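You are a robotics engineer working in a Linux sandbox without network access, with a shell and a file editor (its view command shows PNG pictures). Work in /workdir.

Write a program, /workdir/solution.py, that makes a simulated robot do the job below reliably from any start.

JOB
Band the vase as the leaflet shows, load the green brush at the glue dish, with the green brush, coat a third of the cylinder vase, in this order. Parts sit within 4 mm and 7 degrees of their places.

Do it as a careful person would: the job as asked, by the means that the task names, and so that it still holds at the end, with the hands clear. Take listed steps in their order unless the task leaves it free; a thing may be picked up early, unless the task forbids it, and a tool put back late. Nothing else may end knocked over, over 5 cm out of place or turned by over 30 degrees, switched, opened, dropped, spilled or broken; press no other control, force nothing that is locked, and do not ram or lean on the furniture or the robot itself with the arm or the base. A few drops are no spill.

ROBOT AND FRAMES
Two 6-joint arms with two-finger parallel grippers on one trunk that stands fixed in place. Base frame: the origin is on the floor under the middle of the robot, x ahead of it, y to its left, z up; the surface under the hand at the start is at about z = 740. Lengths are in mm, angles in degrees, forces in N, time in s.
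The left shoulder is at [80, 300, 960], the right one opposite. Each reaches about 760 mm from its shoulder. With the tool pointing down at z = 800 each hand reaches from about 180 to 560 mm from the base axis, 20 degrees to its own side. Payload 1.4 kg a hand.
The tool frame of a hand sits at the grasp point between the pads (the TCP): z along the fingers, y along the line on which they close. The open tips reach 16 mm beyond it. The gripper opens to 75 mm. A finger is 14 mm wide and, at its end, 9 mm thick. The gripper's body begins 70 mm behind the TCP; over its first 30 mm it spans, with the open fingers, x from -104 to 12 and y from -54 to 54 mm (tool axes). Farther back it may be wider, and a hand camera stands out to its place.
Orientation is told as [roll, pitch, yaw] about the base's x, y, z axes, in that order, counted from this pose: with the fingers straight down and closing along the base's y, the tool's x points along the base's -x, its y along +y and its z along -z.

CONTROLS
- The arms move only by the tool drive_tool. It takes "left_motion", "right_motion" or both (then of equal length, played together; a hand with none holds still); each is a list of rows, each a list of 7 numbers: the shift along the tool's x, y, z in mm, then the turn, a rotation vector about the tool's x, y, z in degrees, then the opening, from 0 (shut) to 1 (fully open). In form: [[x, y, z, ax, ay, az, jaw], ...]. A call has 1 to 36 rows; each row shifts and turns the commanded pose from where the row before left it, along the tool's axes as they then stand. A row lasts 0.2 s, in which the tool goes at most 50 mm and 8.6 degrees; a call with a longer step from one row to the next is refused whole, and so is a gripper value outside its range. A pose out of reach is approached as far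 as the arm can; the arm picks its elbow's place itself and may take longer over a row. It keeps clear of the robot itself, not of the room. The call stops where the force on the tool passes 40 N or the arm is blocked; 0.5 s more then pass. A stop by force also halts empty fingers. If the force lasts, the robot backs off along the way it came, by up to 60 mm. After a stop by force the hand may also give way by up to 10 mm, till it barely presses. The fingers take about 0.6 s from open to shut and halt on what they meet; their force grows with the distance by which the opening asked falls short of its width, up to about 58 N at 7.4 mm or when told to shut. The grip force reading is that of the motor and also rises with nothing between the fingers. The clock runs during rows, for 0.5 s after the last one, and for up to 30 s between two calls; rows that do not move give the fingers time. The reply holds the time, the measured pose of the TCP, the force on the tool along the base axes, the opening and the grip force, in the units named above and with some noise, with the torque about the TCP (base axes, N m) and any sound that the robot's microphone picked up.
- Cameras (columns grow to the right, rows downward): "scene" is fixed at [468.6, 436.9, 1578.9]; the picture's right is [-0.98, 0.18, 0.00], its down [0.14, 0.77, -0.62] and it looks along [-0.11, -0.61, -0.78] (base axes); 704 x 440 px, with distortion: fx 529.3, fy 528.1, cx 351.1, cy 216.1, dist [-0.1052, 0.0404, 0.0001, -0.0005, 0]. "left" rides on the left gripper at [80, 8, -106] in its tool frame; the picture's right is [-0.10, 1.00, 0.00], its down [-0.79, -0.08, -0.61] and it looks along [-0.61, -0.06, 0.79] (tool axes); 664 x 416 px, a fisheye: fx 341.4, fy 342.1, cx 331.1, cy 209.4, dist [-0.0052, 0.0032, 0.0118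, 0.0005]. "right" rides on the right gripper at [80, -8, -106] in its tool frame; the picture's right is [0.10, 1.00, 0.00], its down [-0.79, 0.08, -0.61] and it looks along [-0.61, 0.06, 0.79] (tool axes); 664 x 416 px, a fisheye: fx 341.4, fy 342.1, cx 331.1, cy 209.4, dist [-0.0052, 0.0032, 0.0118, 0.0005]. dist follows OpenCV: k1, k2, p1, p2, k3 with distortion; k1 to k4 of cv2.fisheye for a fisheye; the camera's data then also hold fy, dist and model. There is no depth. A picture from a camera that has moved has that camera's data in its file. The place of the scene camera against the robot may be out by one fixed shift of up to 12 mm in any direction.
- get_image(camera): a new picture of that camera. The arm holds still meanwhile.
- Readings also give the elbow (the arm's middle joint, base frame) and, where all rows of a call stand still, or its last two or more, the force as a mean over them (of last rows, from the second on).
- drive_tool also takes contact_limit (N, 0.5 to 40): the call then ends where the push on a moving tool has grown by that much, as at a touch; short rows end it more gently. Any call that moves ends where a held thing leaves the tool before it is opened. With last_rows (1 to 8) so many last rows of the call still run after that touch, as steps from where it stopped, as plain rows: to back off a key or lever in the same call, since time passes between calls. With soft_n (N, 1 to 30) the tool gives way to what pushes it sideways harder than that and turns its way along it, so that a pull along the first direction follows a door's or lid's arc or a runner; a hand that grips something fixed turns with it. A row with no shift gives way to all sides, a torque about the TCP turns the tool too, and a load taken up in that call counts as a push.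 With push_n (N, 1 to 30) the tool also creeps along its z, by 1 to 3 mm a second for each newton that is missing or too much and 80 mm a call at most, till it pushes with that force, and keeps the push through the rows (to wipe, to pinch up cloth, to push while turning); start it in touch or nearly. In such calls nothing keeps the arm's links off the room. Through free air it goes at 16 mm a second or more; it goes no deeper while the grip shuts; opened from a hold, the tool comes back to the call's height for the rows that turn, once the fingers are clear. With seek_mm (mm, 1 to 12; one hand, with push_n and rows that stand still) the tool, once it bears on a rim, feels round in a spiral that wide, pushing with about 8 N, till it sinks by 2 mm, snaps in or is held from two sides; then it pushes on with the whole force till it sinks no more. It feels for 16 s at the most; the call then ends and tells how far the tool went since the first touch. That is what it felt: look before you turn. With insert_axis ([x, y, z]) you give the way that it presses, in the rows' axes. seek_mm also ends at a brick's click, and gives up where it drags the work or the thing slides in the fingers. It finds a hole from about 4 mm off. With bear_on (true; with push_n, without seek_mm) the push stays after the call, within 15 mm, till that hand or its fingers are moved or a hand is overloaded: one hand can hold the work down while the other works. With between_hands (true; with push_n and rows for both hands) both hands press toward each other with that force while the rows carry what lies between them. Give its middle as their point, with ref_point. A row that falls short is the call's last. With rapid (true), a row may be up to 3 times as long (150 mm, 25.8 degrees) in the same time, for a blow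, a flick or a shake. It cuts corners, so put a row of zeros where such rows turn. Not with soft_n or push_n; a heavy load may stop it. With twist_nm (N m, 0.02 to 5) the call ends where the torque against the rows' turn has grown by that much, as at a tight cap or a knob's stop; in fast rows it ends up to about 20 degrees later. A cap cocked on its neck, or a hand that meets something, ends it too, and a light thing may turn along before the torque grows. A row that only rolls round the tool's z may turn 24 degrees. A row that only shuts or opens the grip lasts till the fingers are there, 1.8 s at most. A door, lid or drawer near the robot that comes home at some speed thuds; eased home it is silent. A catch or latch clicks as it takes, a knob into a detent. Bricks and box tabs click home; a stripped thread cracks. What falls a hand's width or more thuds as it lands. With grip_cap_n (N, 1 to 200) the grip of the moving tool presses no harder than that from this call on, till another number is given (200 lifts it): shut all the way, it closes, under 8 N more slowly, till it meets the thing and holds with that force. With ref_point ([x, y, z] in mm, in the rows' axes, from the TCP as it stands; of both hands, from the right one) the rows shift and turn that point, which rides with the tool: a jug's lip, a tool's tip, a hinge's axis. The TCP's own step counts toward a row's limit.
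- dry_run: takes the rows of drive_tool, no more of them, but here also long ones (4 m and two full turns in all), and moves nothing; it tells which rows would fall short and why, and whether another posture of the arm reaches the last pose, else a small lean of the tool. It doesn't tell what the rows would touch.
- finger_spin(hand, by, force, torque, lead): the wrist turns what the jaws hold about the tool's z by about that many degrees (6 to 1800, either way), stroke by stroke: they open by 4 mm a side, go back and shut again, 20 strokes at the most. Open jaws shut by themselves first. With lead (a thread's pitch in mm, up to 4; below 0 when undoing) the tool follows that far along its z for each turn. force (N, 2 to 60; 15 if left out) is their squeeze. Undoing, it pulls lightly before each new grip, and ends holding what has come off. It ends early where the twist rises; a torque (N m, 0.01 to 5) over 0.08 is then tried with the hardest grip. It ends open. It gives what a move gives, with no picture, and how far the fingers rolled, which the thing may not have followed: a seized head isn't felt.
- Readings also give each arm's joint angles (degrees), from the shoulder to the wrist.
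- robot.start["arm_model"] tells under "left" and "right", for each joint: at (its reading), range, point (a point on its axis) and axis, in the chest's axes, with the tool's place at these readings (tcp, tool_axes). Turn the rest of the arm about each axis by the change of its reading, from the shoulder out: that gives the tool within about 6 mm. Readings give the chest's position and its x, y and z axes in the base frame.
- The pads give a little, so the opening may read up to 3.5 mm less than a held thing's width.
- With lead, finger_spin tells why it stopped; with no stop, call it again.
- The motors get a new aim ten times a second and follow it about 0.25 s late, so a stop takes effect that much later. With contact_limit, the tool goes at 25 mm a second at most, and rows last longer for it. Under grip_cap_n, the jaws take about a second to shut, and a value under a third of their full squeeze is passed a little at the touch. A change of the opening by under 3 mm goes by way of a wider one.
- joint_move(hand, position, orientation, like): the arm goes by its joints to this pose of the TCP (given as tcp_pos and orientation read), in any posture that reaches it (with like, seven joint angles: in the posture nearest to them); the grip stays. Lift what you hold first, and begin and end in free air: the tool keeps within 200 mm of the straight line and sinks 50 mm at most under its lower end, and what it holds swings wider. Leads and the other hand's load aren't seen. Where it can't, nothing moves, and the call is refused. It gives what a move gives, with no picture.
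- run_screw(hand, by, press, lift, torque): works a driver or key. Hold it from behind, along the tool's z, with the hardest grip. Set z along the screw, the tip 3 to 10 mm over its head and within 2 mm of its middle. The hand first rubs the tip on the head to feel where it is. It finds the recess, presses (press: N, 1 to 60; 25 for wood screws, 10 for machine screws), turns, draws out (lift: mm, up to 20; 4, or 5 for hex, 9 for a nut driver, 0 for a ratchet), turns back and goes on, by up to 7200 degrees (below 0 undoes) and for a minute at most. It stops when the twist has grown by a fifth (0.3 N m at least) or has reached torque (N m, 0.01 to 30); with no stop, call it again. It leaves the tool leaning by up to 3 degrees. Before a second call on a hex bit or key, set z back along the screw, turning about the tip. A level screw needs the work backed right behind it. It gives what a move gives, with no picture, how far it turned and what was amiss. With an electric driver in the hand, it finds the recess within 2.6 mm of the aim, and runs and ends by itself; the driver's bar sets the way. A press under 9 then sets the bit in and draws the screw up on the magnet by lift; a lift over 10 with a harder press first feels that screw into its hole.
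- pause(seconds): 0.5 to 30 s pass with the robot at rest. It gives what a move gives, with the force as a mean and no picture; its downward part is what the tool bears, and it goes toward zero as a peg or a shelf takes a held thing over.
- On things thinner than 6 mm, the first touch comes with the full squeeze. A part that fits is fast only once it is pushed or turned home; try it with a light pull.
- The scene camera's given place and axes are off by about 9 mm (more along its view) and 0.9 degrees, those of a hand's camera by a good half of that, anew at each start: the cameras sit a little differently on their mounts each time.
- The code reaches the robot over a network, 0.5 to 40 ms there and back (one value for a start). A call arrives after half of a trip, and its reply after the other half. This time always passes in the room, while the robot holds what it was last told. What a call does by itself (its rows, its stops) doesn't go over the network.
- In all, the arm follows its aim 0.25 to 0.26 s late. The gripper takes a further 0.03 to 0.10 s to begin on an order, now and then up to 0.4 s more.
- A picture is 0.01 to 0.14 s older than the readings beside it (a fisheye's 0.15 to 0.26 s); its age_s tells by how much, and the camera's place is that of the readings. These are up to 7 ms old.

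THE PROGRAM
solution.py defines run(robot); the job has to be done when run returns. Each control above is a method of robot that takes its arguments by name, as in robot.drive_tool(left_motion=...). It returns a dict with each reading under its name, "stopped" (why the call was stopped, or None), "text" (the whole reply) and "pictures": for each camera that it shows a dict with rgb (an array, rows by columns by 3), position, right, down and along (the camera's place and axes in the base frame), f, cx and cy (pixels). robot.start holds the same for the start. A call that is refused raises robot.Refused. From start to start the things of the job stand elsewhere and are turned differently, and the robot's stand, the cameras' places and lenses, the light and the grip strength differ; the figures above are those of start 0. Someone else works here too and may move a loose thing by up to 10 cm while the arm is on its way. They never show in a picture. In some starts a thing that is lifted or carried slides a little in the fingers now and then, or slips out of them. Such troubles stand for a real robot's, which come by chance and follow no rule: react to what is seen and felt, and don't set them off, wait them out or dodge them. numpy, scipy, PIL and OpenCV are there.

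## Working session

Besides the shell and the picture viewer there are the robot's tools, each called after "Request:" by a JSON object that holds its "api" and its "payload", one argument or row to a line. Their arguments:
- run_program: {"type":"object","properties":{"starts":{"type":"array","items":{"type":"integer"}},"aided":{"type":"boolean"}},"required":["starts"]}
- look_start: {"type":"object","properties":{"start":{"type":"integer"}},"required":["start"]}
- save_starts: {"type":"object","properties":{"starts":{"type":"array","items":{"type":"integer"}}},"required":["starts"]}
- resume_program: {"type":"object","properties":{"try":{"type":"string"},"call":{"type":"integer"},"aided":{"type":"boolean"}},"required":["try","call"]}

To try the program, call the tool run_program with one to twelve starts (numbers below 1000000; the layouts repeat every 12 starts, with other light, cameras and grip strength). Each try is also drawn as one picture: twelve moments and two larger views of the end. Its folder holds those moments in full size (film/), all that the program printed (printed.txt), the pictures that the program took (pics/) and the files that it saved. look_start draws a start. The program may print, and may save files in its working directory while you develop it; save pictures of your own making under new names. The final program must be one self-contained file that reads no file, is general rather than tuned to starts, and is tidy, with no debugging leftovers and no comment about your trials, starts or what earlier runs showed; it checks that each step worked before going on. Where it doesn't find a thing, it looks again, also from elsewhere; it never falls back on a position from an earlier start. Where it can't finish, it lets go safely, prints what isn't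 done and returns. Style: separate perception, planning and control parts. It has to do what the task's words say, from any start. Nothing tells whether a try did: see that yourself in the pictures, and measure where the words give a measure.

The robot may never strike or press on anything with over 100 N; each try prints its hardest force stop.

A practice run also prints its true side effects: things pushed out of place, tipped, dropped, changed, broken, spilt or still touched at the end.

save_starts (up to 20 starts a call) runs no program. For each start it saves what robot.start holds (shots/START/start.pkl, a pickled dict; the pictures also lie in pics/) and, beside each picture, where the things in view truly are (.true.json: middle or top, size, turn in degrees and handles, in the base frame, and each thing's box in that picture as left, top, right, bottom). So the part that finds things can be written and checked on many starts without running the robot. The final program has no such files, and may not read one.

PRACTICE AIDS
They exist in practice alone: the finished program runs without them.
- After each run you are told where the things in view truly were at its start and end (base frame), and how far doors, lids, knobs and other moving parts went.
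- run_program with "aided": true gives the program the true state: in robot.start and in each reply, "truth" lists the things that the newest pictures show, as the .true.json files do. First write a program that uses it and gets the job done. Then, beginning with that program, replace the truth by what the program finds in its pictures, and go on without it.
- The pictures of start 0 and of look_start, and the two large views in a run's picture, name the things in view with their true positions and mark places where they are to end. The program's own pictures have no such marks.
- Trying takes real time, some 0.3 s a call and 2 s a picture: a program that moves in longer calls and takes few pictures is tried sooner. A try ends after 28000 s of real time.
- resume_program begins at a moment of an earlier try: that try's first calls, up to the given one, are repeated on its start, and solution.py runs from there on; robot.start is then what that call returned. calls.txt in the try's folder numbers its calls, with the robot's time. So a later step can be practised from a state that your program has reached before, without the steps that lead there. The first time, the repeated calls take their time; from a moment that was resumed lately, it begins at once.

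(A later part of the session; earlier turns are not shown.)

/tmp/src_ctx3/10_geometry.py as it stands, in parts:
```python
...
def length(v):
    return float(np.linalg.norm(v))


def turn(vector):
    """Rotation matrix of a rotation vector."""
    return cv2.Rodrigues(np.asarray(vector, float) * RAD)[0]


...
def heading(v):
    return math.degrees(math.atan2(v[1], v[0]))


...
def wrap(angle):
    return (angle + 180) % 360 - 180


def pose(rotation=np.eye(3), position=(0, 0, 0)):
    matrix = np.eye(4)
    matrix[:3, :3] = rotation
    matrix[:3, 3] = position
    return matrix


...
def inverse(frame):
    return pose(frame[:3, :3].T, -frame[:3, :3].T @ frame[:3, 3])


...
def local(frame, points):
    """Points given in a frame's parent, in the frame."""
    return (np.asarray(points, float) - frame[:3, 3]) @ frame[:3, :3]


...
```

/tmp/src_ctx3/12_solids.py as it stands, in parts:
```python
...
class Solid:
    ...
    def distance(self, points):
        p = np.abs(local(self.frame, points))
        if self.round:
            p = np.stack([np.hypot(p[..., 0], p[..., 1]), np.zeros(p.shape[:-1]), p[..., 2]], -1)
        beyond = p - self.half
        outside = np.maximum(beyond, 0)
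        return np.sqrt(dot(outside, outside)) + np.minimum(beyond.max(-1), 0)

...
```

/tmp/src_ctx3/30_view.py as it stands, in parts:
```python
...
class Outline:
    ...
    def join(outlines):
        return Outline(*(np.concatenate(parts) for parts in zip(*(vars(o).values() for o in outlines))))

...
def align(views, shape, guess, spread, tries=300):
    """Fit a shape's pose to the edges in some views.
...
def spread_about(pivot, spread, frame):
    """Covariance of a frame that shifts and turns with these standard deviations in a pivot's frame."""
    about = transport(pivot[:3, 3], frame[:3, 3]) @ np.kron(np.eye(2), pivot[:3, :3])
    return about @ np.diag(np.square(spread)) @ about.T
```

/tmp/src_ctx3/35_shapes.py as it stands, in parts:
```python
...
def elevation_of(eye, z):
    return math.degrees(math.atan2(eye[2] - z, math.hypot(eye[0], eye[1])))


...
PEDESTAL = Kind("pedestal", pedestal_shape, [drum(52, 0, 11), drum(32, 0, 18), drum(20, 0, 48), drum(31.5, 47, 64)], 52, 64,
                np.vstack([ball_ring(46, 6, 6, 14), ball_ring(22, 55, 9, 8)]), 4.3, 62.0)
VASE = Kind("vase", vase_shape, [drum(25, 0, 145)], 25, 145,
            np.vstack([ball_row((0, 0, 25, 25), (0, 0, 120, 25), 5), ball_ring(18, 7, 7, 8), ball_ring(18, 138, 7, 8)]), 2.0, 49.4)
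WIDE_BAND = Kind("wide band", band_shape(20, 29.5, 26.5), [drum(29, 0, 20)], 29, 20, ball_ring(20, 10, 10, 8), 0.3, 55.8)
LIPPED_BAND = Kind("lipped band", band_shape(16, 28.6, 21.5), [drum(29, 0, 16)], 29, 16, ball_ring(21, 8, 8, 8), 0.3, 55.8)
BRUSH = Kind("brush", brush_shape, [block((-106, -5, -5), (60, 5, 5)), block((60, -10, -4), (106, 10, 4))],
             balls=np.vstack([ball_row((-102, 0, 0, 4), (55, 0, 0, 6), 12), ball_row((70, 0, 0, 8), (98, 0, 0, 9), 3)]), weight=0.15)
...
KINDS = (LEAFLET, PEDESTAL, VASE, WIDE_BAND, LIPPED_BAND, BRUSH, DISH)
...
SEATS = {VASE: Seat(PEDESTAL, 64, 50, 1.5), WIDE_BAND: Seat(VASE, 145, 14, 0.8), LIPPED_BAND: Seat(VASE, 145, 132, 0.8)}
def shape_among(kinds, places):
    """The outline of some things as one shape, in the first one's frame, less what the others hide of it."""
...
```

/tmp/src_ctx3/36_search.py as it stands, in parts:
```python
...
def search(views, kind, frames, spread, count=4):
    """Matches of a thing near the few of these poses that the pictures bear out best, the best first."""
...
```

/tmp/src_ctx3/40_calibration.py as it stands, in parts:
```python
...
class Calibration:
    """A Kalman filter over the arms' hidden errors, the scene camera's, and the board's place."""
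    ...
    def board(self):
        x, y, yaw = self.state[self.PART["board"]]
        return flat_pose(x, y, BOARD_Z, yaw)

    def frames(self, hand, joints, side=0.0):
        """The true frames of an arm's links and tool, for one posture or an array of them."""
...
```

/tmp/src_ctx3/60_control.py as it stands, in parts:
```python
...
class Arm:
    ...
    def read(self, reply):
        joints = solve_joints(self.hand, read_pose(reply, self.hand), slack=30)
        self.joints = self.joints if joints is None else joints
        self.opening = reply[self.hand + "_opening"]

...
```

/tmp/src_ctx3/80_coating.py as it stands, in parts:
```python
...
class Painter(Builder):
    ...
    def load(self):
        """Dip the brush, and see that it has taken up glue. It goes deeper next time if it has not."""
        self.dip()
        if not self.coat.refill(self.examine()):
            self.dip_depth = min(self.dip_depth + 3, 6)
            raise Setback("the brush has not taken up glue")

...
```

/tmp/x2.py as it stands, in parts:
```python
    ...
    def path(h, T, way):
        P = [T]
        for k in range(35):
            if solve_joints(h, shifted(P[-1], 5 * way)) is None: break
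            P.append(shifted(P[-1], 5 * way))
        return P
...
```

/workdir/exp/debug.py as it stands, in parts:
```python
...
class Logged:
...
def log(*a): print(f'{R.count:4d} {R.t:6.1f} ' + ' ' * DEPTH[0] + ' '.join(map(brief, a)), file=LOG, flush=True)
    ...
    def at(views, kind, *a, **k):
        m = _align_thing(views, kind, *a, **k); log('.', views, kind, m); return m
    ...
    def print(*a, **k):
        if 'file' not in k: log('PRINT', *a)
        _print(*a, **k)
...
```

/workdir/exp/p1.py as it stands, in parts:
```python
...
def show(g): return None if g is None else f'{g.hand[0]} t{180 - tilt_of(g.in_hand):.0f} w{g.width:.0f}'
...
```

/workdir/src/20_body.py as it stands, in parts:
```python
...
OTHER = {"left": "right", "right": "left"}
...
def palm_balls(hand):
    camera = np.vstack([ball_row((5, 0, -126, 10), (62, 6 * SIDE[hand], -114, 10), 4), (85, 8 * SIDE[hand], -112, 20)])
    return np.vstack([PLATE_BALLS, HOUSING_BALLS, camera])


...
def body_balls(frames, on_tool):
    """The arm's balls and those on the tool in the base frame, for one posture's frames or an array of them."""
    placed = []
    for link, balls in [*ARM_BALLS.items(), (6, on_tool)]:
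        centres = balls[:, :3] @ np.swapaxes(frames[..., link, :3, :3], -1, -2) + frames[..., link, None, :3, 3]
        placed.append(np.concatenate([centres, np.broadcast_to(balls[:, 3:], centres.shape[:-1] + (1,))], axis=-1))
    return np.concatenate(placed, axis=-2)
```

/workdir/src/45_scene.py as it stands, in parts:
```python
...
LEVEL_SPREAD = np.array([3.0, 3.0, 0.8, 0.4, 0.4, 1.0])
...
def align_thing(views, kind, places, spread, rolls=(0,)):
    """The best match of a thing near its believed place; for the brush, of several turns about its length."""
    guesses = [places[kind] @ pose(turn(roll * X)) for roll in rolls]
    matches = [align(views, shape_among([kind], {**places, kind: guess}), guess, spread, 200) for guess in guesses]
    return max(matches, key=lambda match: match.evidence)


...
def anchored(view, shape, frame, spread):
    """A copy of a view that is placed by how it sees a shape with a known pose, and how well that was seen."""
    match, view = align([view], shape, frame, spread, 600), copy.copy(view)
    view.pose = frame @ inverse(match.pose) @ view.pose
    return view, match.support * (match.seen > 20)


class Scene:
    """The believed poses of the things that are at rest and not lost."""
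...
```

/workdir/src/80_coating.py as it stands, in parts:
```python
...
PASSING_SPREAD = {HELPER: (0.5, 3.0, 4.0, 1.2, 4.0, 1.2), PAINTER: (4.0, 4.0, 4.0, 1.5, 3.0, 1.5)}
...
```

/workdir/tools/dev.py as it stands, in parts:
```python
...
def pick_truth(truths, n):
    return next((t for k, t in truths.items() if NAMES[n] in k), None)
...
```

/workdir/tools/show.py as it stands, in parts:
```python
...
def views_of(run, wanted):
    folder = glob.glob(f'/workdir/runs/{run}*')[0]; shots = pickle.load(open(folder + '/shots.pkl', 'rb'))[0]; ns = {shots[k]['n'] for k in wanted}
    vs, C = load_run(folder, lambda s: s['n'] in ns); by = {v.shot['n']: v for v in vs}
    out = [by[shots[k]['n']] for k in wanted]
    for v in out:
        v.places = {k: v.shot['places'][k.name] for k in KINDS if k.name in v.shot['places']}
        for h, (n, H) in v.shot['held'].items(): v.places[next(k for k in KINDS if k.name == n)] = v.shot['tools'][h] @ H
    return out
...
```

View /tmp/a.png

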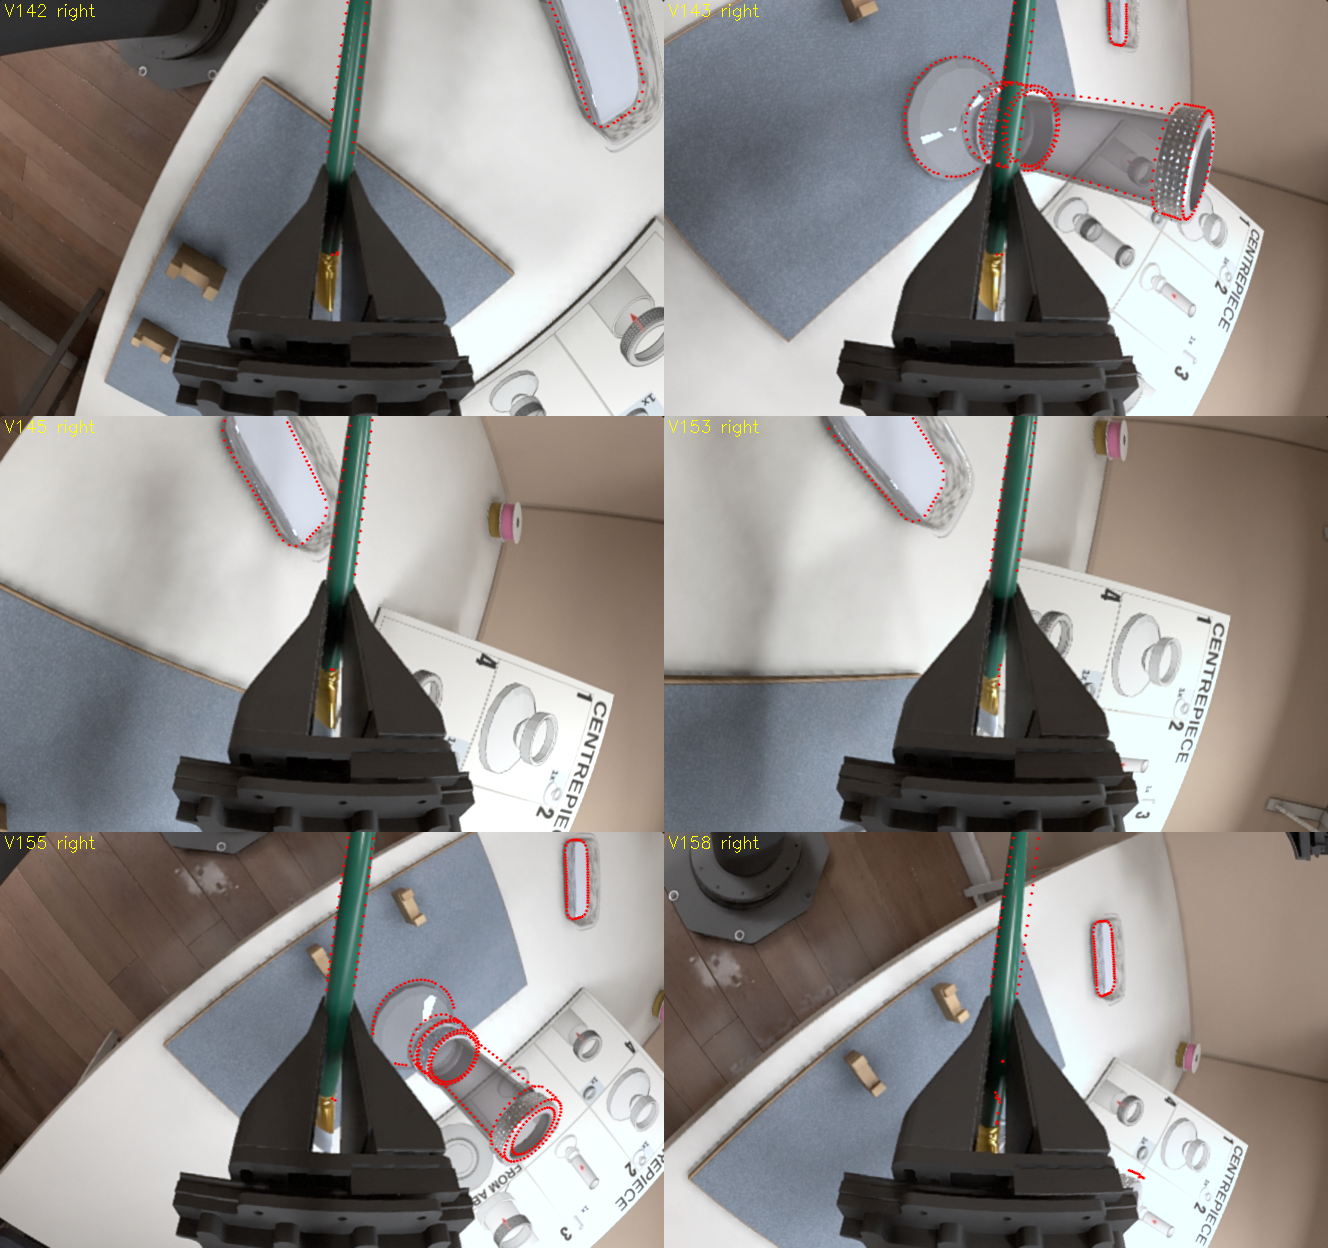

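```bash
cd /workdir; export OMP_NUM_THREADS=1; cp -r src /tmp/src_ctx4; cat > tools/t_pass.py <<'EOF'
exec(open('/workdir/tools/show.py').read().split("if __name__")[0])
import re
def swing_of(a, b): return wrap(heading(b[[0, 2], 0]) - heading(a[[0, 2], 0]))
for folder in sorted(sum((glob.glob(f'/workdir/runs/{r}*') for r in sys.argv[1:]), [])):
    ns = [(int(m.group(1)), m.group(2)) for m in re.finditer(r'confirm \(V(\d+)\) brush arr\(6, 6\) = (\w+)', open(folder + '/log.txt').read())]
    if not ns: continue
    print(os.path.basename(folder))
    for v, (n, ok) in zip(views_of(os.path.basename(folder), [n for n, _ in ns]), ns):
        giver = OTHER[v.cam]; H = v.shot['held'][giver][1]; tool = v.shot['tools'][giver]; spread = PASSING_SPREAD[giver]
        angles = list(range(-45, 46, 9))
        ms = [align_thing([v], BRUSH, {**v.places, BRUSH: g}, spread_about(tool, spread, g)) for g in (tool @ pose(turn(a * Y)) @ H for a in angles)]
        b = max(ms, key=lambda m: m.evidence); z = ms[5]
        t = pick_truth(v.truths, 'brush'); B = pick_truth(v.truths, 'board'); dy = heading(v.cal.board[:3, 0]) - B['yaw']
        ye = lambda P: wrap(heading(P[:3, 0]) - dy - t['yaw'])
        print(f"  V{n} giver {giver[0]} {ok:5} zero s{z.support:.2f} e{z.evidence:.0f} n{z.seen} sw{swing_of(H, inverse(tool) @ z.pose):.0f} yawerr {ye(z.pose):.0f} | best s{b.support:.2f} e{b.evidence:.0f} n{b.seen} sw{swing_of(H, inverse(tool) @ b.pose):.0f} yawerr {ye(b.pose):.0f} shift {(inverse(tool) @ b.pose)[:3, 3] - H[:3, 3]} |", ' '.join(f'{m.evidence:.0f}' for m in ms), flush=True)
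EOF
python tools/t_pass.py 038_start8 > /tmp/p1.txt & python tools/t_pass.py 038_start9 > /tmp/p2.txt; wait; cat /tmp/p1.txt /tmp/p2.txt
```

```text
038_start84
  V51 giver r True  zero s0.48 e19 n67 sw-2 yawerr -2 | best s0.54 e21 n63 sw-2 yawerr 0 shift [-0.05 -0.41  3.83] | -13 -11 3 0 3 19 21 1 1 -10 -9
  V52 giver r False zero s0.57 e21 n58 sw-2 yawerr 1 | best s0.57 e21 n58 sw-2 yawerr 1 shift [ 0.02 -2.18  4.42] | -10 -10 3 6 -1 21 20 -2 1 1 -10
  V54 giver r True  zero s0.67 e30 n64 sw-2 yawerr -1 | best s0.67 e30 n64 sw-2 yawerr -1 shift [0.05 1.62 0.94] | -18 -19 1 1 2 30 12 -5 -8 -8 -12
  V55 giver r True  zero s0.60 e27 n69 sw-2 yawerr -1 | best s0.60 e27 n69 sw-2 yawerr -1 shift [0.05 1.48 0.58] | -18 -17 4 2 1 27 25 -2 -5 -8 -11
  V171 giver l True  zero s0.67 e24 n51 sw-1 yawerr -0 | best s0.68 e24 n50 sw-0 yawerr -1 shift [0.9  3.42 0.09] | -18 -13 -13 -9 24 24 23 -10 -11 -13 -14
  V172 giver l True  zero s0.64 e22 n51 sw0 yawerr -1 | best s0.63 e23 n52 sw0 yawerr -1 shift [-0.48  2.41  0.34] | -18 -17 -5 -7 23 22 21 -10 -12 -13 -13
038_start85
  V54 giver r True  zero s0.62 e30 n71 sw-2 yawerr -2 | best s0.62 e30 n71 sw-2 yawerr -2 shift [-0.03 -3.38  1.63] | -16 -16 1 -2 11 30 26 2 -5 -7 -11
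  V55 giver r True  zero s0.54 e24 n70 sw-2 yawerr -1 | best s0.57 e24 n66 sw-2 yawerr -0 shift [ 0.1  -0.24  3.36] | -16 -15 2 2 10 24 24 5 -4 -2 -10
  V67 giver l True  zero s0.53 e22 n65 sw-1 yawerr -2 | best s0.53 e22 n65 sw-1 yawerr -2 shift [ 0.31 -1.17 -8.13] | -19 -16 -12 -11 17 22 16 -15 -15 -14 -15
  V68 giver l True  zero s0.50 e17 n58 sw-1 yawerr -1 | best s0.50 e17 n58 sw-1 yawerr -1 shift [ 0.12  1.09 -9.94] | -20 -14 -14 -10 13 17 2 -11 -14 -13 -13
  V71 giver r True  zero s0.59 e26 n66 sw-0 yawerr -0 | best s0.59 e26 n66 sw-0 yawerr -0 shift [-0.02 -0.59  0.35] | -16 -14 1 1 25 26 6 1 3 -1 -11
  V72 giver r True  zero s0.55 e25 n71 sw0 yawerr -0 | best s0.56 e26 n71 sw0 yawerr -0 shift [-0.04 -0.44 -0.36] | -15 -15 5 1 26 25 4 6 1 2 -11
  V155 giver l True  zero s0.54 e21 n61 sw1 yawerr -1 | best s0.54 e21 n61 sw1 yawerr -1 shift [-0.08  3.35 -2.86] | -19 -16 -14 -7 16 21 17 -14 -14 -15 -14
  V156 giver l True  zero s0.58 e21 n55 sw1 yawerr 0 | best s0.58 e21 n55 sw1 yawerr 0 shift [ 0.28  2.33 -3.77] | -18 -18 -12 -4 19 21 9 -12 -12 -12 -14
038_start86
  V51 giver r True  zero s0.61 e27 n65 sw-0 yawerr -1 | best s0.61 e27 n65 sw-0 yawerr -1 shift [ 0.06 -2.65  0.72] | -18 -17 3 2 3 27 21 5 16 13 -11
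  V52 giver r True  zero s0.54 e24 n72 sw-0 yawerr -2 | best s0.54 e24 n72 sw-0 yawerr -2 shift [-0.1  -2.85  0.43] | -19 -18 -2 -5 23 24 22 -1 8 11 -11
  V124 giver l True  zero s0.76 e44 n79 sw0 yawerr 0 | best s0.76 e44 n79 sw0 yawerr 0 shift [-1.77 -1.51  0.69] | -10 -10 -5 -9 44 44 44 -8 -10 -12 -11
  V125 giver l True  zero s0.74 e41 n76 sw0 yawerr 0 | best s0.74 e41 n76 sw0 yawerr 0 shift [-2.15 -2.01  0.03] | -13 -6 -4 -9 41 41 41 -3 -11 -12 -11
  V128 giver r True  zero s0.58 e25 n66 sw1 yawerr 0 | best s0.58 e25 n66 sw1 yawerr 0 shift [ 0.15 -1.09  4.78] | -12 -5 -7 -3 21 25 2 5 3 -15 -19
  V129 giver r True  zero s0.51 e23 n73 sw2 yawerr -0 | best s0.51 e23 n73 sw2 yawerr -0 shift [ 0.12 -1.76  4.28] | -12 -7 -5 -2 20 23 1 -3 1 -16 -19
  V144 giver r False zero s0.24 e3 n78 sw-2 yawerr 7 | best s0.51 e20 n66 sw7 yawerr -0 shift [-1.19 -0.13  3.14] | -11 -4 -1 -1 20 3 1 -3 -7 -6 -10
  V146 giver r False zero s0.23 e3 n88 sw-10 yawerr 36 | best s0.50 e18 n61 sw23 yawerr 6 shift [-4.51  2.    8.45] | 4 16 18 18 5 3 0 -1 -13 -12 -12
  V154 giver r False zero s0.25 e4 n77 sw-0 yawerr 22 | best s0.72 e33 n63 sw21 yawerr 1 shift [-3.24 -0.83  2.7 ] | -0 3 33 31 17 4 2 3 -5 -13 -16
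  V156 giver r True  zero s0.53 e17 n52 sw9 yawerr 2 | best s0.63 e21 n48 sw20 yawerr 1 shift [-3.29 -1.87 -1.05] | 14 15 20 21 19 17 -1 -2 -4 -4 -13
  V157 giver r True  zero s0.27 e5 n68 sw1 yawerr 9 | best s0.69 e22 n44 sw19 yawerr 0 shift [-3.31 -0.98 -3.43] | 17 18 19 22 20 5 -12 -1 -4 -5 -17
  V159 giver r False zero s0.22 e1 n58 sw8 yawerr 25 | best s0.60 e20 n49 sw31 yawerr 6 shift [ -6.28  -2.12 -10.  ] | 14 14 20 9 9 1 -7 -0 5 9 9
  V170 giver r True  zero s0.64 e25 n57 sw3 yawerr 1 | best s0.64 e25 n57 sw3 yawerr 1 shift [ 0.21 -0.88  4.6 ] | -3 -5 4 23 23 25 16 7 13 -5 -6
  V171 giver r True  zero s0.52 e19 n59 sw4 yawerr 1 | best s0.55 e22 n62 sw5 yawerr -0 shift [ 0.2  -1.61  2.8 ] | -4 -8 6 5 22 19 -4 6 0 -0 -16
  V184 giver l True  zero s0.59 e21 n55 sw-0 yawerr 1 | best s0.59 e21 n55 sw-0 yawerr 1 shift [-0.05  0.02  2.8 ] | -14 -14 -14 -10 21 21 20 -10 -13 -11 -11
  V185 giver l True  zero s0.69 e26 n53 sw-0 yawerr 0 | best s0.69 e26 n53 sw-0 yawerr 0 shift [-0.2  -0.47  2.41] | -17 -16 -13 -10 25 26 24 -8 -12 -13 -12
  V188 giver r True  zero s0.57 e24 n65 sw-9 yawerr -1 | best s0.58 e25 n66 sw-9 yawerr -2 shift [ 0.68 -1.78  7.46] | -14 -3 2 6 10 24 25 19 -3 -10 -10
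  V189 giver r True  zero s0.54 e23 n67 sw-9 yawerr -2 | best s0.54 e23 n68 sw-9 yawerr -2 shift [ 0.47 -0.84  3.73] | -16 -18 2 3 4 23 23 23 7 9 -6
038_start87
  V52 giver r True  zero s0.59 e32 n81 sw2 yawerr -0 | best s0.59 e32 n81 sw2 yawerr -0 shift [-0.63 -1.12 -2.67] | -17 -18 -4 12 28 32 11 -2 -4 -2 -6
  V53 giver r True  zero s0.55 e29 n83 sw2 yawerr 1 | best s0.62 e35 n83 sw2 yawerr 0 shift [-0.7  -0.02 -2.54] | -16 -6 -3 -3 29 29 35 -6 -5 -10 -10
  V130 giver l True  zero s0.54 e23 n68 sw0 yawerr -2 | best s0.55 e25 n71 sw0 yawerr -2 shift [-3.46 -1.34  3.47] | -17 -13 -13 -12 23 23 25 -13 -13 -13 -13
  V131 giver l True  zero s0.56 e25 n71 sw0 yawerr -2 | best s0.56 e26 n72 sw0 yawerr -2 shift [-2.64  0.37  2.48] | -16 -10 -13 -11 25 25 26 -11 -11 -12 -11
038_start88
  V63 giver r False zero s0.29 e6 n66 sw-5 yawerr -15 | best s0.45 e14 n55 sw8 yawerr 1 shift [-0.35  1.28 -1.3 ] | 6 4 3 1 14 6 4 10 1 -6 -6
  V65 giver r True  zero s0.50 e19 n63 sw2 yawerr -4 | best s0.58 e29 n76 sw9 yawerr 0 shift [-0.1  -0.29  1.94] | -11 -14 2 25 29 19 3 5 -1 -0 2
  V66 giver r True  zero s0.45 e19 n75 sw6 yawerr -1 | best s0.45 e19 n75 sw6 yawerr -1 shift [-0.03  1.15  6.31] | -13 2 -4 -1 17 19 -7 3 2 1 -0
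  V69 giver l True  zero s0.55 e22 n61 sw7 yawerr 1 | best s0.56 e22 n61 sw7 yawerr 1 shift [ 1.63 10.38  4.34] | -18 -16 -11 -13 22 22 -7 -11 -15 -15 -15
  V70 giver l True  zero s0.48 e17 n60 sw7 yawerr 1 | best s0.52 e19 n60 sw7 yawerr -0 shift [ 0.63  3.45 11.06] | -17 -6 -6 -6 19 17 -9 -14 -12 -13 -14
  V73 giver r True  zero s0.48 e18 n64 sw-1 yawerr -0 | best s0.48 e18 n64 sw-1 yawerr -0 shift [-0.1  -1.66  6.47] | -14 -11 3 1 -1 18 17 -1 -1 0 -10
  V74 giver r True  zero s0.49 e20 n68 sw-2 yawerr -0 | best s0.51 e21 n69 sw-2 yawerr -0 shift [-0.05 -0.96  6.42] | -12 -12 -1 -2 1 20 21 -2 0 -2 -10
038_start89
  V60 giver r True  zero s0.59 e29 n76 sw1 yawerr -1 | best s0.59 e29 n76 sw1 yawerr -1 shift [-0.19 -2.52  2.26] | -12 -5 6 6 0 29 13 12 2 -15 -17
  V61 giver r True  zero s0.55 e29 n84 sw0 yawerr -1 | best s0.55 e29 n84 sw0 yawerr -1 shift [ 0.1  -2.87  2.09] | -13 -14 -1 5 27 29 4 5 6 -14 -16
  V128 giver l True  zero s0.69 e26 n54 sw-1 yawerr 1 | best s0.69 e27 n54 sw-2 yawerr 2 shift [ 1.04  5.12 -2.42] | -18 -17 -11 -10 23 26 27 -10 -13 -14 -15
  V129 giver l True  zero s0.65 e24 n53 sw-1 yawerr 1 | best s0.65 e24 n53 sw-1 yawerr 1 shift [-0.91  2.12 -1.7 ] | -18 -17 -7 -7 23 24 23 -11 -12 -13 -13
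  V132 giver r True  zero s0.57 e19 n52 sw-2 yawerr -2 | best s0.57 e19 n52 sw-2 yawerr -2 shift [-0.13  1.55  3.04] | -11 -10 -12 14 6 19 19 4 -3 -4 -10
  V133 giver r True  zero s0.39 e13 n70 sw-0 yawerr 2 | best s0.39 e13 n70 sw-0 yawerr 2 shift [-0.22  3.85  1.17] | -6 -7 6 6 7 13 9 -2 -0 -2 -7
  V139 giver l True  zero s0.82 e49 n79 sw-0 yawerr -0 | best s0.82 e49 n79 sw-0 yawerr -0 shift [-2.14  0.33  1.62] | 3 7 17 24 48 49 49 21 9 10 3
  V140 giver l True  zero s0.76 e44 n78 sw-1 yawerr -0 | best s0.76 e44 n78 sw-1 yawerr -0 shift [-2.67  0.6   1.4 ] | 4 4 17 24 44 44 44 19 9 5 0
038_start90
  V52 giver r True  zero s0.65 e31 n69 sw-1 yawerr -1 | best s0.65 e31 n69 sw-1 yawerr -1 shift [-0.02  0.81  1.3 ] | -15 -14 7 6 31 31 26 3 4 0 -10
  V53 giver r True  zero s0.60 e29 n71 sw-1 yawerr -1 | best s0.61 e29 n71 sw-1 yawerr -1 shift [ 0.15 -0.03  1.53] | -16 -15 3 0 29 29 29 5 2 4 -10
  V92 giver l True  zero s0.62 e24 n58 sw1 yawerr -1 | best s0.62 e24 n58 sw1 yawerr -1 shift [ 4.07  3.22 -0.28] | -18 -18 -17 -6 23 24 22 -9 -10 -13 -12
  V93 giver l True  zero s0.61 e23 n56 sw2 yawerr -1 | best s0.61 e23 n56 sw2 yawerr -1 shift [0.68 1.44 1.17] | -15 -16 -17 -12 -6 23 20 -10 -11 -13 -14
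  V96 giver r True  zero s0.62 e27 n65 sw-0 yawerr -0 | best s0.66 e29 n62 sw-0 yawerr -0 shift [-0.08 -1.5   0.86] | -17 -9 -3 -2 2 27 29 8 4 0 -9
  V97 giver r True  zero s0.59 e28 n73 sw-0 yawerr -0 | best s0.59 e28 n73 sw-0 yawerr -0 shift [0.02 1.82 1.35] | -18 -16 -1 -7 23 28 23 0 -1 -3 -10
  V116 giver l True  zero s0.66 e25 n54 sw-1 yawerr -1 | best s0.66 e25 n54 sw-1 yawerr -1 shift [-3.5   3.95  0.74] | -18 -16 -14 -12 25 25 24 -12 -12 -14 -14
  V117 giver l True  zero s0.65 e25 n55 sw-0 yawerr -1 | best s0.65 e25 n55 sw-0 yawerr -1 shift [-3.89  2.33  0.51] | -16 -16 -12 -12 24 25 24 -10 -10 -13 -12
038_start91
  V50 giver r True  zero s0.62 e33 n78 sw1 yawerr -1 | best s0.63 e33 n77 sw0 yawerr -1 shift [-0.36  2.84 -1.56] | -15 -16 -16 6 33 33 16 2 -2 -9 -12
  V51 giver r True  zero s0.67 e36 n76 sw0 yawerr -1 | best s0.67 e36 n76 sw0 yawerr -1 shift [-0.1   2.29 -1.76] | -16 -15 4 2 34 36 1 2 -2 -9 -12
  V120 giver l True  zero s0.52 e20 n64 sw0 yawerr 0 | best s0.52 e20 n64 sw0 yawerr 0 shift [-5.56  0.19  1.44] | -18 -17 -17 -7 19 20 -6 -13 -13 -14 -14
  V121 giver l True  zero s0.51 e21 n67 sw0 yawerr 1 | best s0.54 e22 n66 sw0 yawerr 1 shift [-5.83 -1.15  1.78] | -16 -17 -17 -12 22 21 -8 -11 -11 -12 -12
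038_start92
  V59 giver r True  zero s0.41 e16 n78 sw1 yawerr -0 | best s0.41 e16 n78 sw1 yawerr -0 shift [-0.09 -7.61  7.78] | -9 -7 -2 -5 16 16 -3 4 3 -19 -17
  V60 giver r True  zero s0.35 e12 n81 sw1 yawerr -0 | best s0.35 e12 n81 sw1 yawerr -0 shift [-0.15 -2.95  8.08] | -11 -8 -3 -6 11 12 -3 -5 -5 -18 -18
  V145 giver l True  zero s0.62 e35 n83 sw-1 yawerr -1 | best s0.62 e35 n83 sw-1 yawerr -1 shift [-4.76  2.38  6.71] | -17 -16 -12 -6 34 35 34 -7 -13 -14 -15
  V146 giver l True  zero s0.64 e36 n81 sw-0 yawerr 0 | best s0.64 e36 n81 sw-0 yawerr 0 shift [-4.29 -0.09  4.48] | -16 -15 -7 -7 35 36 35 -8 -13 -14 -13
038_start93
  V54 giver r True  zero s0.60 e26 n66 sw0 yawerr -1 | best s0.60 e26 n66 sw0 yawerr -1 shift [-0.15  0.19  2.34] | -13 1 2 4 13 26 4 5 -0 -11 -10
  V55 giver r True  zero s0.51 e22 n69 sw0 yawerr -0 | best s0.51 e22 n69 sw0 yawerr -0 shift [-0.21 -0.52  2.62] | -14 -3 4 2 11 22 13 3 4 -10 -10
  V79 giver l True  zero s0.62 e22 n52 sw1 yawerr -0 | best s0.62 e22 n52 sw1 yawerr -0 shift [-1.22 -4.42  2.  ] | -16 -13 -11 -8 22 22 22 -12 -14 -14 -16
  V80 giver l True  zero s0.59 e21 n55 sw2 yawerr 0 | best s0.59 e21 n55 sw2 yawerr 0 shift [-1.22 -4.63  1.77] | -17 -14 -12 -10 21 21 18 -11 -12 -14 -14
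  V83 giver r True  zero s0.59 e25 n64 sw-4 yawerr -2 | best s0.59 e25 n64 sw-4 yawerr -2 shift [ 0.5  -0.91  2.9 ] | -15 -15 3 2 4 25 25 2 -3 -5 -11
  V84 giver r True  zero s0.54 e25 n74 sw-3 yawerr -1 | best s0.54 e26 n76 sw-3 yawerr -1 shift [0.26 0.9  6.27] | -17 -16 -8 3 3 25 26 3 -0 -2 -11
  V86 giver r True  zero s0.50 e19 n65 sw0 yawerr -1 | best s0.50 e19 n65 sw0 yawerr -1 shift [ 0.01  2.4  -1.2 ] | -14 -11 -12 8 8 19 -2 14 12 18 -12
  V87 giver r True  zero s0.50 e20 n67 sw0 yawerr -1 | best s0.50 e20 n67 sw0 yawerr -1 shift [-0.12  0.87 -2.21] | -13 -4 -1 1 0 20 3 17 14 7 -11
  V110 giver l True  zero s0.68 e23 n49 sw-1 yawerr 0 | best s0.68 e23 n49 sw-1 yawerr 0 shift [ 0.67  4.7  -1.42] | -18 -17 -11 -9 23 23 22 -9 -11 -11 -12
  V111 giver l True  zero s0.65 e22 n50 sw-0 yawerr -0 | best s0.65 e22 n50 sw-0 yawerr -0 shift [-1.73  2.38 -0.22] | -14 -17 -11 -7 22 22 21 -8 -10 -11 -12
038_start94
  V61 giver r True  zero s0.63 e33 n76 sw1 yawerr -1 | best s0.64 e33 n75 sw1 yawerr -1 shift [-0.01 -0.43  0.32] | -11 -3 3 -1 33 33 6 10 5 -15 -12
  V62 giver r True  zero s0.57 e30 n81 sw0 yawerr -1 | best s0.60 e33 n82 sw1 yawerr -1 shift [-0.07 -0.66 -0.09] | -12 2 -2 -2 33 30 6 5 4 -11 -12
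  V142 giver l True  zero s0.51 e25 n80 sw-0 yawerr -1 | best s0.51 e25 n81 sw-0 yawerr -1 shift [-5.22  0.82  7.64] | -14 -13 -9 -6 25 25 -5 -7 -11 -10 -13
  V143 giver l True  zero s0.60 e31 n78 sw-0 yawerr -1 | best s0.61 e31 n77 sw-0 yawerr -1 shift [-5.49  0.94  7.73] | -12 -14 -7 -6 31 31 17 -8 -10 -11 -12
038_start95
  V66 giver r True  zero s0.33 e9 n73 sw3 yawerr 2 | best s0.70 e35 n70 sw-7 yawerr 0 shift [1.91 0.35 3.16] | -19 -20 -17 6 4 9 35 -1 -8 -5 -10
  V67 giver r True  zero s0.59 e34 n88 sw-4 yawerr -2 | best s0.66 e41 n89 sw-6 yawerr -0 shift [1.99 2.65 5.87] | -13 -9 -10 -10 6 34 41 -1 2 -0 -2
  V127 giver l True  zero s0.63 e25 n59 sw-0 yawerr 0 | best s0.64 e26 n60 sw0 yawerr -0 shift [-3.19  1.16  4.22] | -18 -17 -17 -5 26 25 25 -10 -7 -11 -13
  V128 giver l True  zero s0.65 e26 n59 sw-0 yawerr 0 | best s0.65 e27 n60 sw-1 yawerr 1 shift [-0.92  1.11  3.03] | -18 -16 -15 -8 27 26 27 -7 -6 -13 -13
```

```bash
cd /workdir; export OMP_NUM_THREADS=1; sed -n 60,162p src/54_grasps.py; cat > tools/t_palm.py <<'EOF'
exec(open('/workdir/tools/dev.py').read())
for folder in sorted(sum((glob.glob(f'/workdir/runs/{r}*') for r in sys.argv[1:]), [])):
    shots, _, cal = pickle.load(open(folder + '/shots.pkl', 'rb')); C = Calibration(); vars(C).update(cal); out = []
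    for l in open(folder + '/moves.jsonl'):
        m = json.loads(l); s = [s for s in shots if s['n'] <= m['n']]
        if not s: continue
        nxt = [x for x in shots if x['n'] > m['n']]; s = s[-1]
        places = {k: s['places'][k.name] for k in KINDS if k.name in s['places'] and k.name != m['held'] and k is not BRUSH}
        if not places: continue
        b = body_balls(C.frames(m['hand'], np.array(m['got'])), palm_balls(m['hand']))
        d, k = min((((so.at(p).distance(b[:, :3]) - b[:, 3]).min(), k.name) for k, p in places.items() for so in k.solids))
        if d < 12: out.append(f"{m['n']}{m['hand'][0]}:{k[:4]}:{d:.0f}[{(m['held'] or '')[:4]}]")
    print(os.path.basename(folder), ' '.join(out))
EOF
python tools/t_palm.py 038 036
```

```text
def slip_between(before, after):
    """How far a held thing has slid through the fingers, and by what angle it has turned in them."""
    return np.array([length((after @ inverse(before))[:3, 3]), length(difference(after, before)[3:])])


def spun(frame, spin):
    return frame @ pose(turn(spin * Z))


def depth_of_reach(kind, in_hand):
    """How far a held part can follow its axis into its seat before the vase's top nears the palm."""
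    seat = SEATS[kind]
    depths = np.arange(seat.mouth - seat.rest, 0, -2.0)
    if seat.base is not VASE:
        return depths[0]
    hand = np.vstack([PLATE_BALLS, HOUSING_BALLS])
    gaps = [(drum(VASE.radius, -200, depth).at(in_hand).distance(hand[:, :3]) - hand[:, 3]).min() for depth in depths]
    return depths[np.argmax(np.array(gaps) > 3)]


def hover_of(kind):
    """How high over its goal a thing is brought. The vase may have slid far down in the fingers by then."""
    return 2 * HOVER if kind is VASE else HOVER


def best_arrival(space, kind, in_hand, frame, depth):
    """The least effort and the spin with which a held round thing can come down its axis to below a frame."""
    def effort(spin):
        end = spun(frame, spin) @ pose(position=-depth * Z) @ inverse(in_hand)
        return space.effort([shifted(end, (depth + hover_of(kind)) * frame[:3, 2]), end, backed_off(end, 80)], grace=FINGER_GRACE)
    return min((effort(spin), spin) for spin in SPINS)


def seat_of(scene, kind, in_hand):
    """The frame of the mouth that a part's foot has to reach, and how far it then goes down."""
    seat = SEATS[kind]
    return scene.places[seat.base] @ pose(position=seat.mouth * Z), depth_of_reach(kind, in_hand)


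def best_departure(space, kind, place, in_hand):
    """The least effort with which a round thing can be taken, and the spin and the stand-off for it."""
    top = max(carry(place, kind.balls[:, :3])[:, 2] + kind.balls[:, 3])
    options = []
    for spin in SPINS:
        tool = spun(place, spin) @ inverse(in_hand)
        stand_off = float(np.clip((top + 35 - tool[2, 3]) / max(-tool[2, 2], 0.01), 60, 130))
        options.append((space.effort([tool, backed_off(tool, stand_off), shifted(tool, LIFT * Z)], grace=FINGER_GRACE), spin, stand_off))
    return min(options)


def plan_grasp(scene, kind, place, grasps, space_for, site=None):
    """The easiest grasp of a round thing with which it can also be put on a site or else on its seat; or None."""
    least, best = math.inf, None
    for grasp, hand in itertools.product(sorted(grasps, key=lambda grasp: grasp.dislike), HANDS):
        if grasp.dislike >= least:
            break
        effort, spin, stand_off = best_departure(space_for(hand, [kind], grasp.opening), kind, place, grasp.in_hand)
        effort += grasp.dislike
        if effort < least:
            goal, beside = ((site, 0.0), [kind]) if site is not None else (seat_of(scene, kind, grasp.in_hand), [kind, VASE])
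            effort += best_arrival(space_for(hand, beside, grasp.opening), kind, squared(kind, grasp.in_hand, grasp), *goal)[0]
        if effort < least:
            least, best = effort, replace(grasp, in_hand=spun(grasp.in_hand, -spin), hand=hand, stand_off=stand_off)
    return best


def reach_from(hand, point):
    return length(np.subtract(point[:2], (60, 300 * SIDE[hand])))


def is_good_site(scene, place):
    """Whether the vase can be built up and coated on a pedestal that stands there."""
    before_leaflet = -local(scene.places[LEAFLET], place[:3, 3])[1]
    return (scene.is_level(place) and before_leaflet > 55
            and 330 < reach_from("right", place[:3, 3]) < 560 and 420 < reach_from("left", place[:3, 3]) < 670)


def free_sites(scene, kind, place):
    """Places on the board for a thing, first those with room, in easy reach and near to where it is."""
    points = carry(scene.calibration.board, level_grid((-160, -70), (161, 71), 14.0, 0).reshape(-1, 3))
    gaps = np.min([solid.distance(points + 8 * Z) for solid in scene.solids([kind])], axis=0) - kind.radius
    ways = np.linalg.norm(points - place[:3, 3], axis=1)
    right, left = (np.array([reach_from(hand, point) for point in points]) for hand in ("right", "left"))
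    strains = np.maximum(right - 490, 0) + (np.maximum(left - 600, 0) if kind is PEDESTAL else np.maximum(260 - right, 0))
    inside = np.all(np.abs(local(scene.calibration.board, points)[:, :2]) < BOARD_HALF - kind.radius - 4, axis=1)
    order = np.argsort(np.maximum(55 - gaps, 0) + 0.15 * ways + 0.5 * strains)
    sites = [flat_pose(*points[k]) for k in order if gaps[k] > 12 and inside[k]]
    return [site for site in sites if kind is not PEDESTAL or is_good_site(scene, site)]


def plan_move(scene, kind, space_for):
    """A grasp and a site that bring the pedestal to where the vase can be built, or a band to where it can be clasped."""
    for site in free_sites(scene, kind, scene.places[kind])[:24:3]:
        if kind is PEDESTAL or plan_grasp(scene, kind, site, clasps(kind), space_for):
            grasps = clasps(kind) if kind.height > WIDE_BAND.height else [*clasps(kind), *pinches(kind)]
            grasp = plan_grasp(scene, kind, scene.places[kind], grasps, space_for, site)
            if grasp:
                return grasp, site
    return None


036_start72 29r:vase:5[] 30r:vase:8[]
036_start73 65l:vase:4[wide]
036_start74 42l:vase:9[] 87r:vase:5[wide]
036_start75 20r:vase:10[] 67l:vase:5[wide]
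036_start76 20r:vase:7[] 89r:vase:3[wide]
036_start77 37r:vase:7[]
036_start78 20r:vase:12[] 78r:vase:1[wide] 528r:vase:12[]
036_start79 20r:vase:11[] 78l:vase:6[wide]
036_start80 37r:vase:8[] 38r:vase:9[] 150r:vase:4[wide]
036_start81 21r:vase:9[] 22r:vase:9[] 69r:vase:-0[wide]
036_start82 37l:vase:11[] 76l:vase:7[] 77l:vase:8[] 152r:vase:1[wide]
036_start83 29r:pede:6[] 30r:pede:5[] 79l:vase:5[wide] 133l:lipp:12[]
038_start84 20r:vase:9[] 80r:vase:4[wide]
038_start85 39r:lipp:11[vase] 56l:vase:11[] 59l:vase:6[] 84l:vase:5[wide]
038_start86 36l:vase:8[] 80l:vase:7[wide] 628r:lipp:-15[] 630r:vase:-28[] 632r:vase:-12[] 633r:vase:-13[] 649r:lipp:8[]
038_start87 70l:vase:6[wide]
038_start88 20r:vase:6[] 91r:vase:4[wide]
038_start89 36r:vase:9[] 96r:vase:8[wide]
038_start90 20r:vase:11[] 72r:vase:-1[wide]
038_start91 65r:vase:0[wide]
038_start92 36r:vase:5[] 37r:vase:8[] 102r:vase:-1[wide]
038_start93 20r:vase:11[] 70r:vase:0[wide] 224r:lipp:-5[] 226r:lipp:0[]
038_start94 36l:vase:9[] 102l:vase:5[wide]
038_start95 21r:pede:8[] 120l:vase:4[wide]
```

```bash
cd /workdir; export OMP_NUM_THREADS=1; cat > /tmp/c2.py <<'EOF'
exec(open('/workdir/tools/show.py').read().split("if __name__")[0])
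vs = views_of('038_start88', list(range(86, 103)))
ref = vs[-1].places
for v in vs:
    sc = Scene(); sc.calibration = v.cal; out = []
    P = ref[PEDESTAL]
    for kind, there in ((VASE, []), (WIDE_BAND, [VASE]), (LIPPED_BAND, [VASE, WIDE_BAND])):
        places = {PEDESTAL: P}
        for k in SEATS: places[k] = places[SEATS[k].base] @ pose(position=SEATS[k].rest * Z)
        tower = [PEDESTAL] + there; pl = {k: places[k] for k in tower + [kind]}
        a, s = anchored(v, shape_among(tower, pl), P, (3, 3, 2, 0.6, 0.6, 0.5))
        m = align_thing([a], kind, pl, (1, 1, 1, 1, 1, 0)); out.append(f'{kind.name[:4]} a{s:.2f} s{m.support:.2f}/{m.seen}')
    m = align([v], shape_among([PEDESTAL, *SEATS], places), P, LEVEL_SPREAD, 500)
    print(v.cam, f'd{length(v.eye - P[:3,3]):.0f} el{elevation_of(local(P, v.eye), 70):.0f}', ' | '.join(out), f'| all s{m.support:.2f}/{m.seen}')
EOF
python /tmp/c2.py; grep -h -B22 "check_seat (V[0-9 V]*) \(wide\|lipped\) band" runs/038_start*/log.txt | grep -c . ; for s in 84 85 86 87 88 89 90 91 92 93 94 95; do python - <<EOF
import re
L = open('/workdir/runs/038_start$s/log.txt').read().splitlines(); out = []
for i, l in enumerate(L):
    m = re.search(r'check_seat \(([V0-9 ]*)\) (\w+)[ a-z]*( 0.42)? = (\w+)', l)
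    if m and not m.group(3):
        j = i - 1
        while ' . (' in L[j - 1]: j -= 1
        s = re.search(r's([0-9.]+) n(\d+)', L[j]); out.append(f'{m.group(2)[:4]}:{s.group(1)}/{s.group(2)}' + ('' if m.group(4) == 'True' else '*'))
print($s, ' '.join(out))
EOF
done
```

```text
right d382 el61 vase a0.41 s0.51/62 | wide a0.47 s0.43/111 | lipp a0.48 s0.50/88 | all s0.47/304
scene d1140 el41 vase a0.51 s0.64/86 | wide a0.67 s0.38/112 | lipp a0.55 s0.56/112 | all s0.53/346
right d388 el49 vase a0.47 s0.56/69 | wide a0.59 s0.50/112 | lipp a0.56 s0.55/73 | all s0.50/305
right d417 el43 vase a0.50 s0.63/10 | wide a0.68 s0.42/72 | lipp a0.51 s0.00/0 | all s0.50/132
left d448 el32 vase a0.39 s0.00/0 | wide a0.53 s0.00/11 | lipp a0.38 s0.45/9 | all s0.36/78
left d515 el29 vase a0.44 s0.63/86 | wide a0.55 s0.24/112 | lipp a0.44 s0.42/76 | all s0.40/312
scene d1140 el41 vase a0.52 s0.64/86 | wide a0.67 s0.38/112 | lipp a0.55 s0.55/112 | all s0.54/346
left d580 el34 vase a0.42 s0.46/52 | wide a0.56 s0.28/112 | lipp a0.41 s0.52/55 | all s0.38/280
left d494 el28 vase a0.49 s0.49/38 | wide a0.63 s0.26/107 | lipp a0.43 s0.45/26 | all s0.40/242
right d396 el35 vase a0.53 s0.65/29 | wide a0.64 s0.44/61 | lipp a0.55 s0.90/24 | all s0.54/160
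scene d1140 el41 vase a0.52 s0.65/86 | wide a0.67 s0.38/112 | lipp a0.55 s0.56/112 | all s0.54/346
right d276 el57 vase a0.34 s0.51/84 | wide a0.49 s0.47/90 | lipp a0.51 s0.56/120 | all s0.49/272
left d494 el36 vase a0.40 s0.55/86 | wide a0.55 s0.29/112 | lipp a0.45 s0.52/120 | all s0.43/354
scene d1140 el41 vase a0.51 s0.64/86 | wide a0.67 s0.37/112 | lipp a0.55 s0.57/112 | all s0.54/346
left d464 el35 vase a0.37 s0.38/16 | wide a0.51 s0.24/85 | lipp a0.34 s0.17/9 | all s0.33/190
right d317 el40 vase a0.48 s0.51/62 | wide a0.60 s0.51/97 | lipp a0.57 s0.55/22 | all s0.51/224
scene d1140 el41 vase a0.52 s0.65/86 | wide a0.67 s0.37/112 | lipp a0.55 s0.56/112 | all s0.54/346
2015
84 vase:0.68/148 wide:0.56/188 lipp:0.62/224 wide:0.56/112 lipp:0.65/58
85 vase:0.41/126 wide:0.39/168 lipp:0.66/224 wide:0.48/112 lipp:0.58/56
86 vase:0.52/130 wide:0.44/224 lipp:0.48/232
87 vase:0.68/148 wide:0.50/232 lipp:0.39/224 wide:0.42/112 lipp:0.63/47
88 vase:0.52/148 wide:0.41/216 lipp:0.55/208
89 vase:0.67/148 wide:0.48/216 lipp:0.60/224 wide:0.54/112 lipp:0.69/37
90 vase:0.67/126 wide:0.52/232 lipp:0.55/232 wide:0.59/112 lipp:0.58/50
91 vase:0.73/148 wide:0.55/232 lipp:0.64/224 wide:0.55/112 lipp:0.57/54
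92 vase:0.62/148 wide:0.53/232 lipp:0.61/224 wide:0.62/112 lipp:0.72/50
93 vase:0.63/148 wide:0.48/232 lipp:0.61/232 wide:0.48/112 lipp:0.61/75
94 vase:0.57/130 wide:0.45/232 lipp:0.47/232 wide:0.57/112 lipp:0.63/47
95 vase:0.51/124 wide:0.44/232 lipp:0.52/224 wide:0.51/112 lipp:0.57/53
```

```bash
cd /workdir; export OMP_NUM_THREADS=1; python tools/show.py 038_start88 /tmp/a.png 2 85 86:pedestal:60:raw 88:pedestal:60 89:pedestal:60 90:pedestal:60 91:pedestal:60 94:pedestal:60 95:pedestal:60 97:pedestal:60 2>&1 | tail -1 || true;  python tools/show.py 038_start88 /tmp/a.png 2 85  88:pedestal:60 89:pedestal:60 90:pedestal:60 91:pedestal:60 94:pedestal:60 95:pedestal:60 97:pedestal:60 101:pedestal:60
```

```text
       [ 15.56, -15.56,  55.  ,   9.  ]]), weight=4.3, grip_width=62.0)
```

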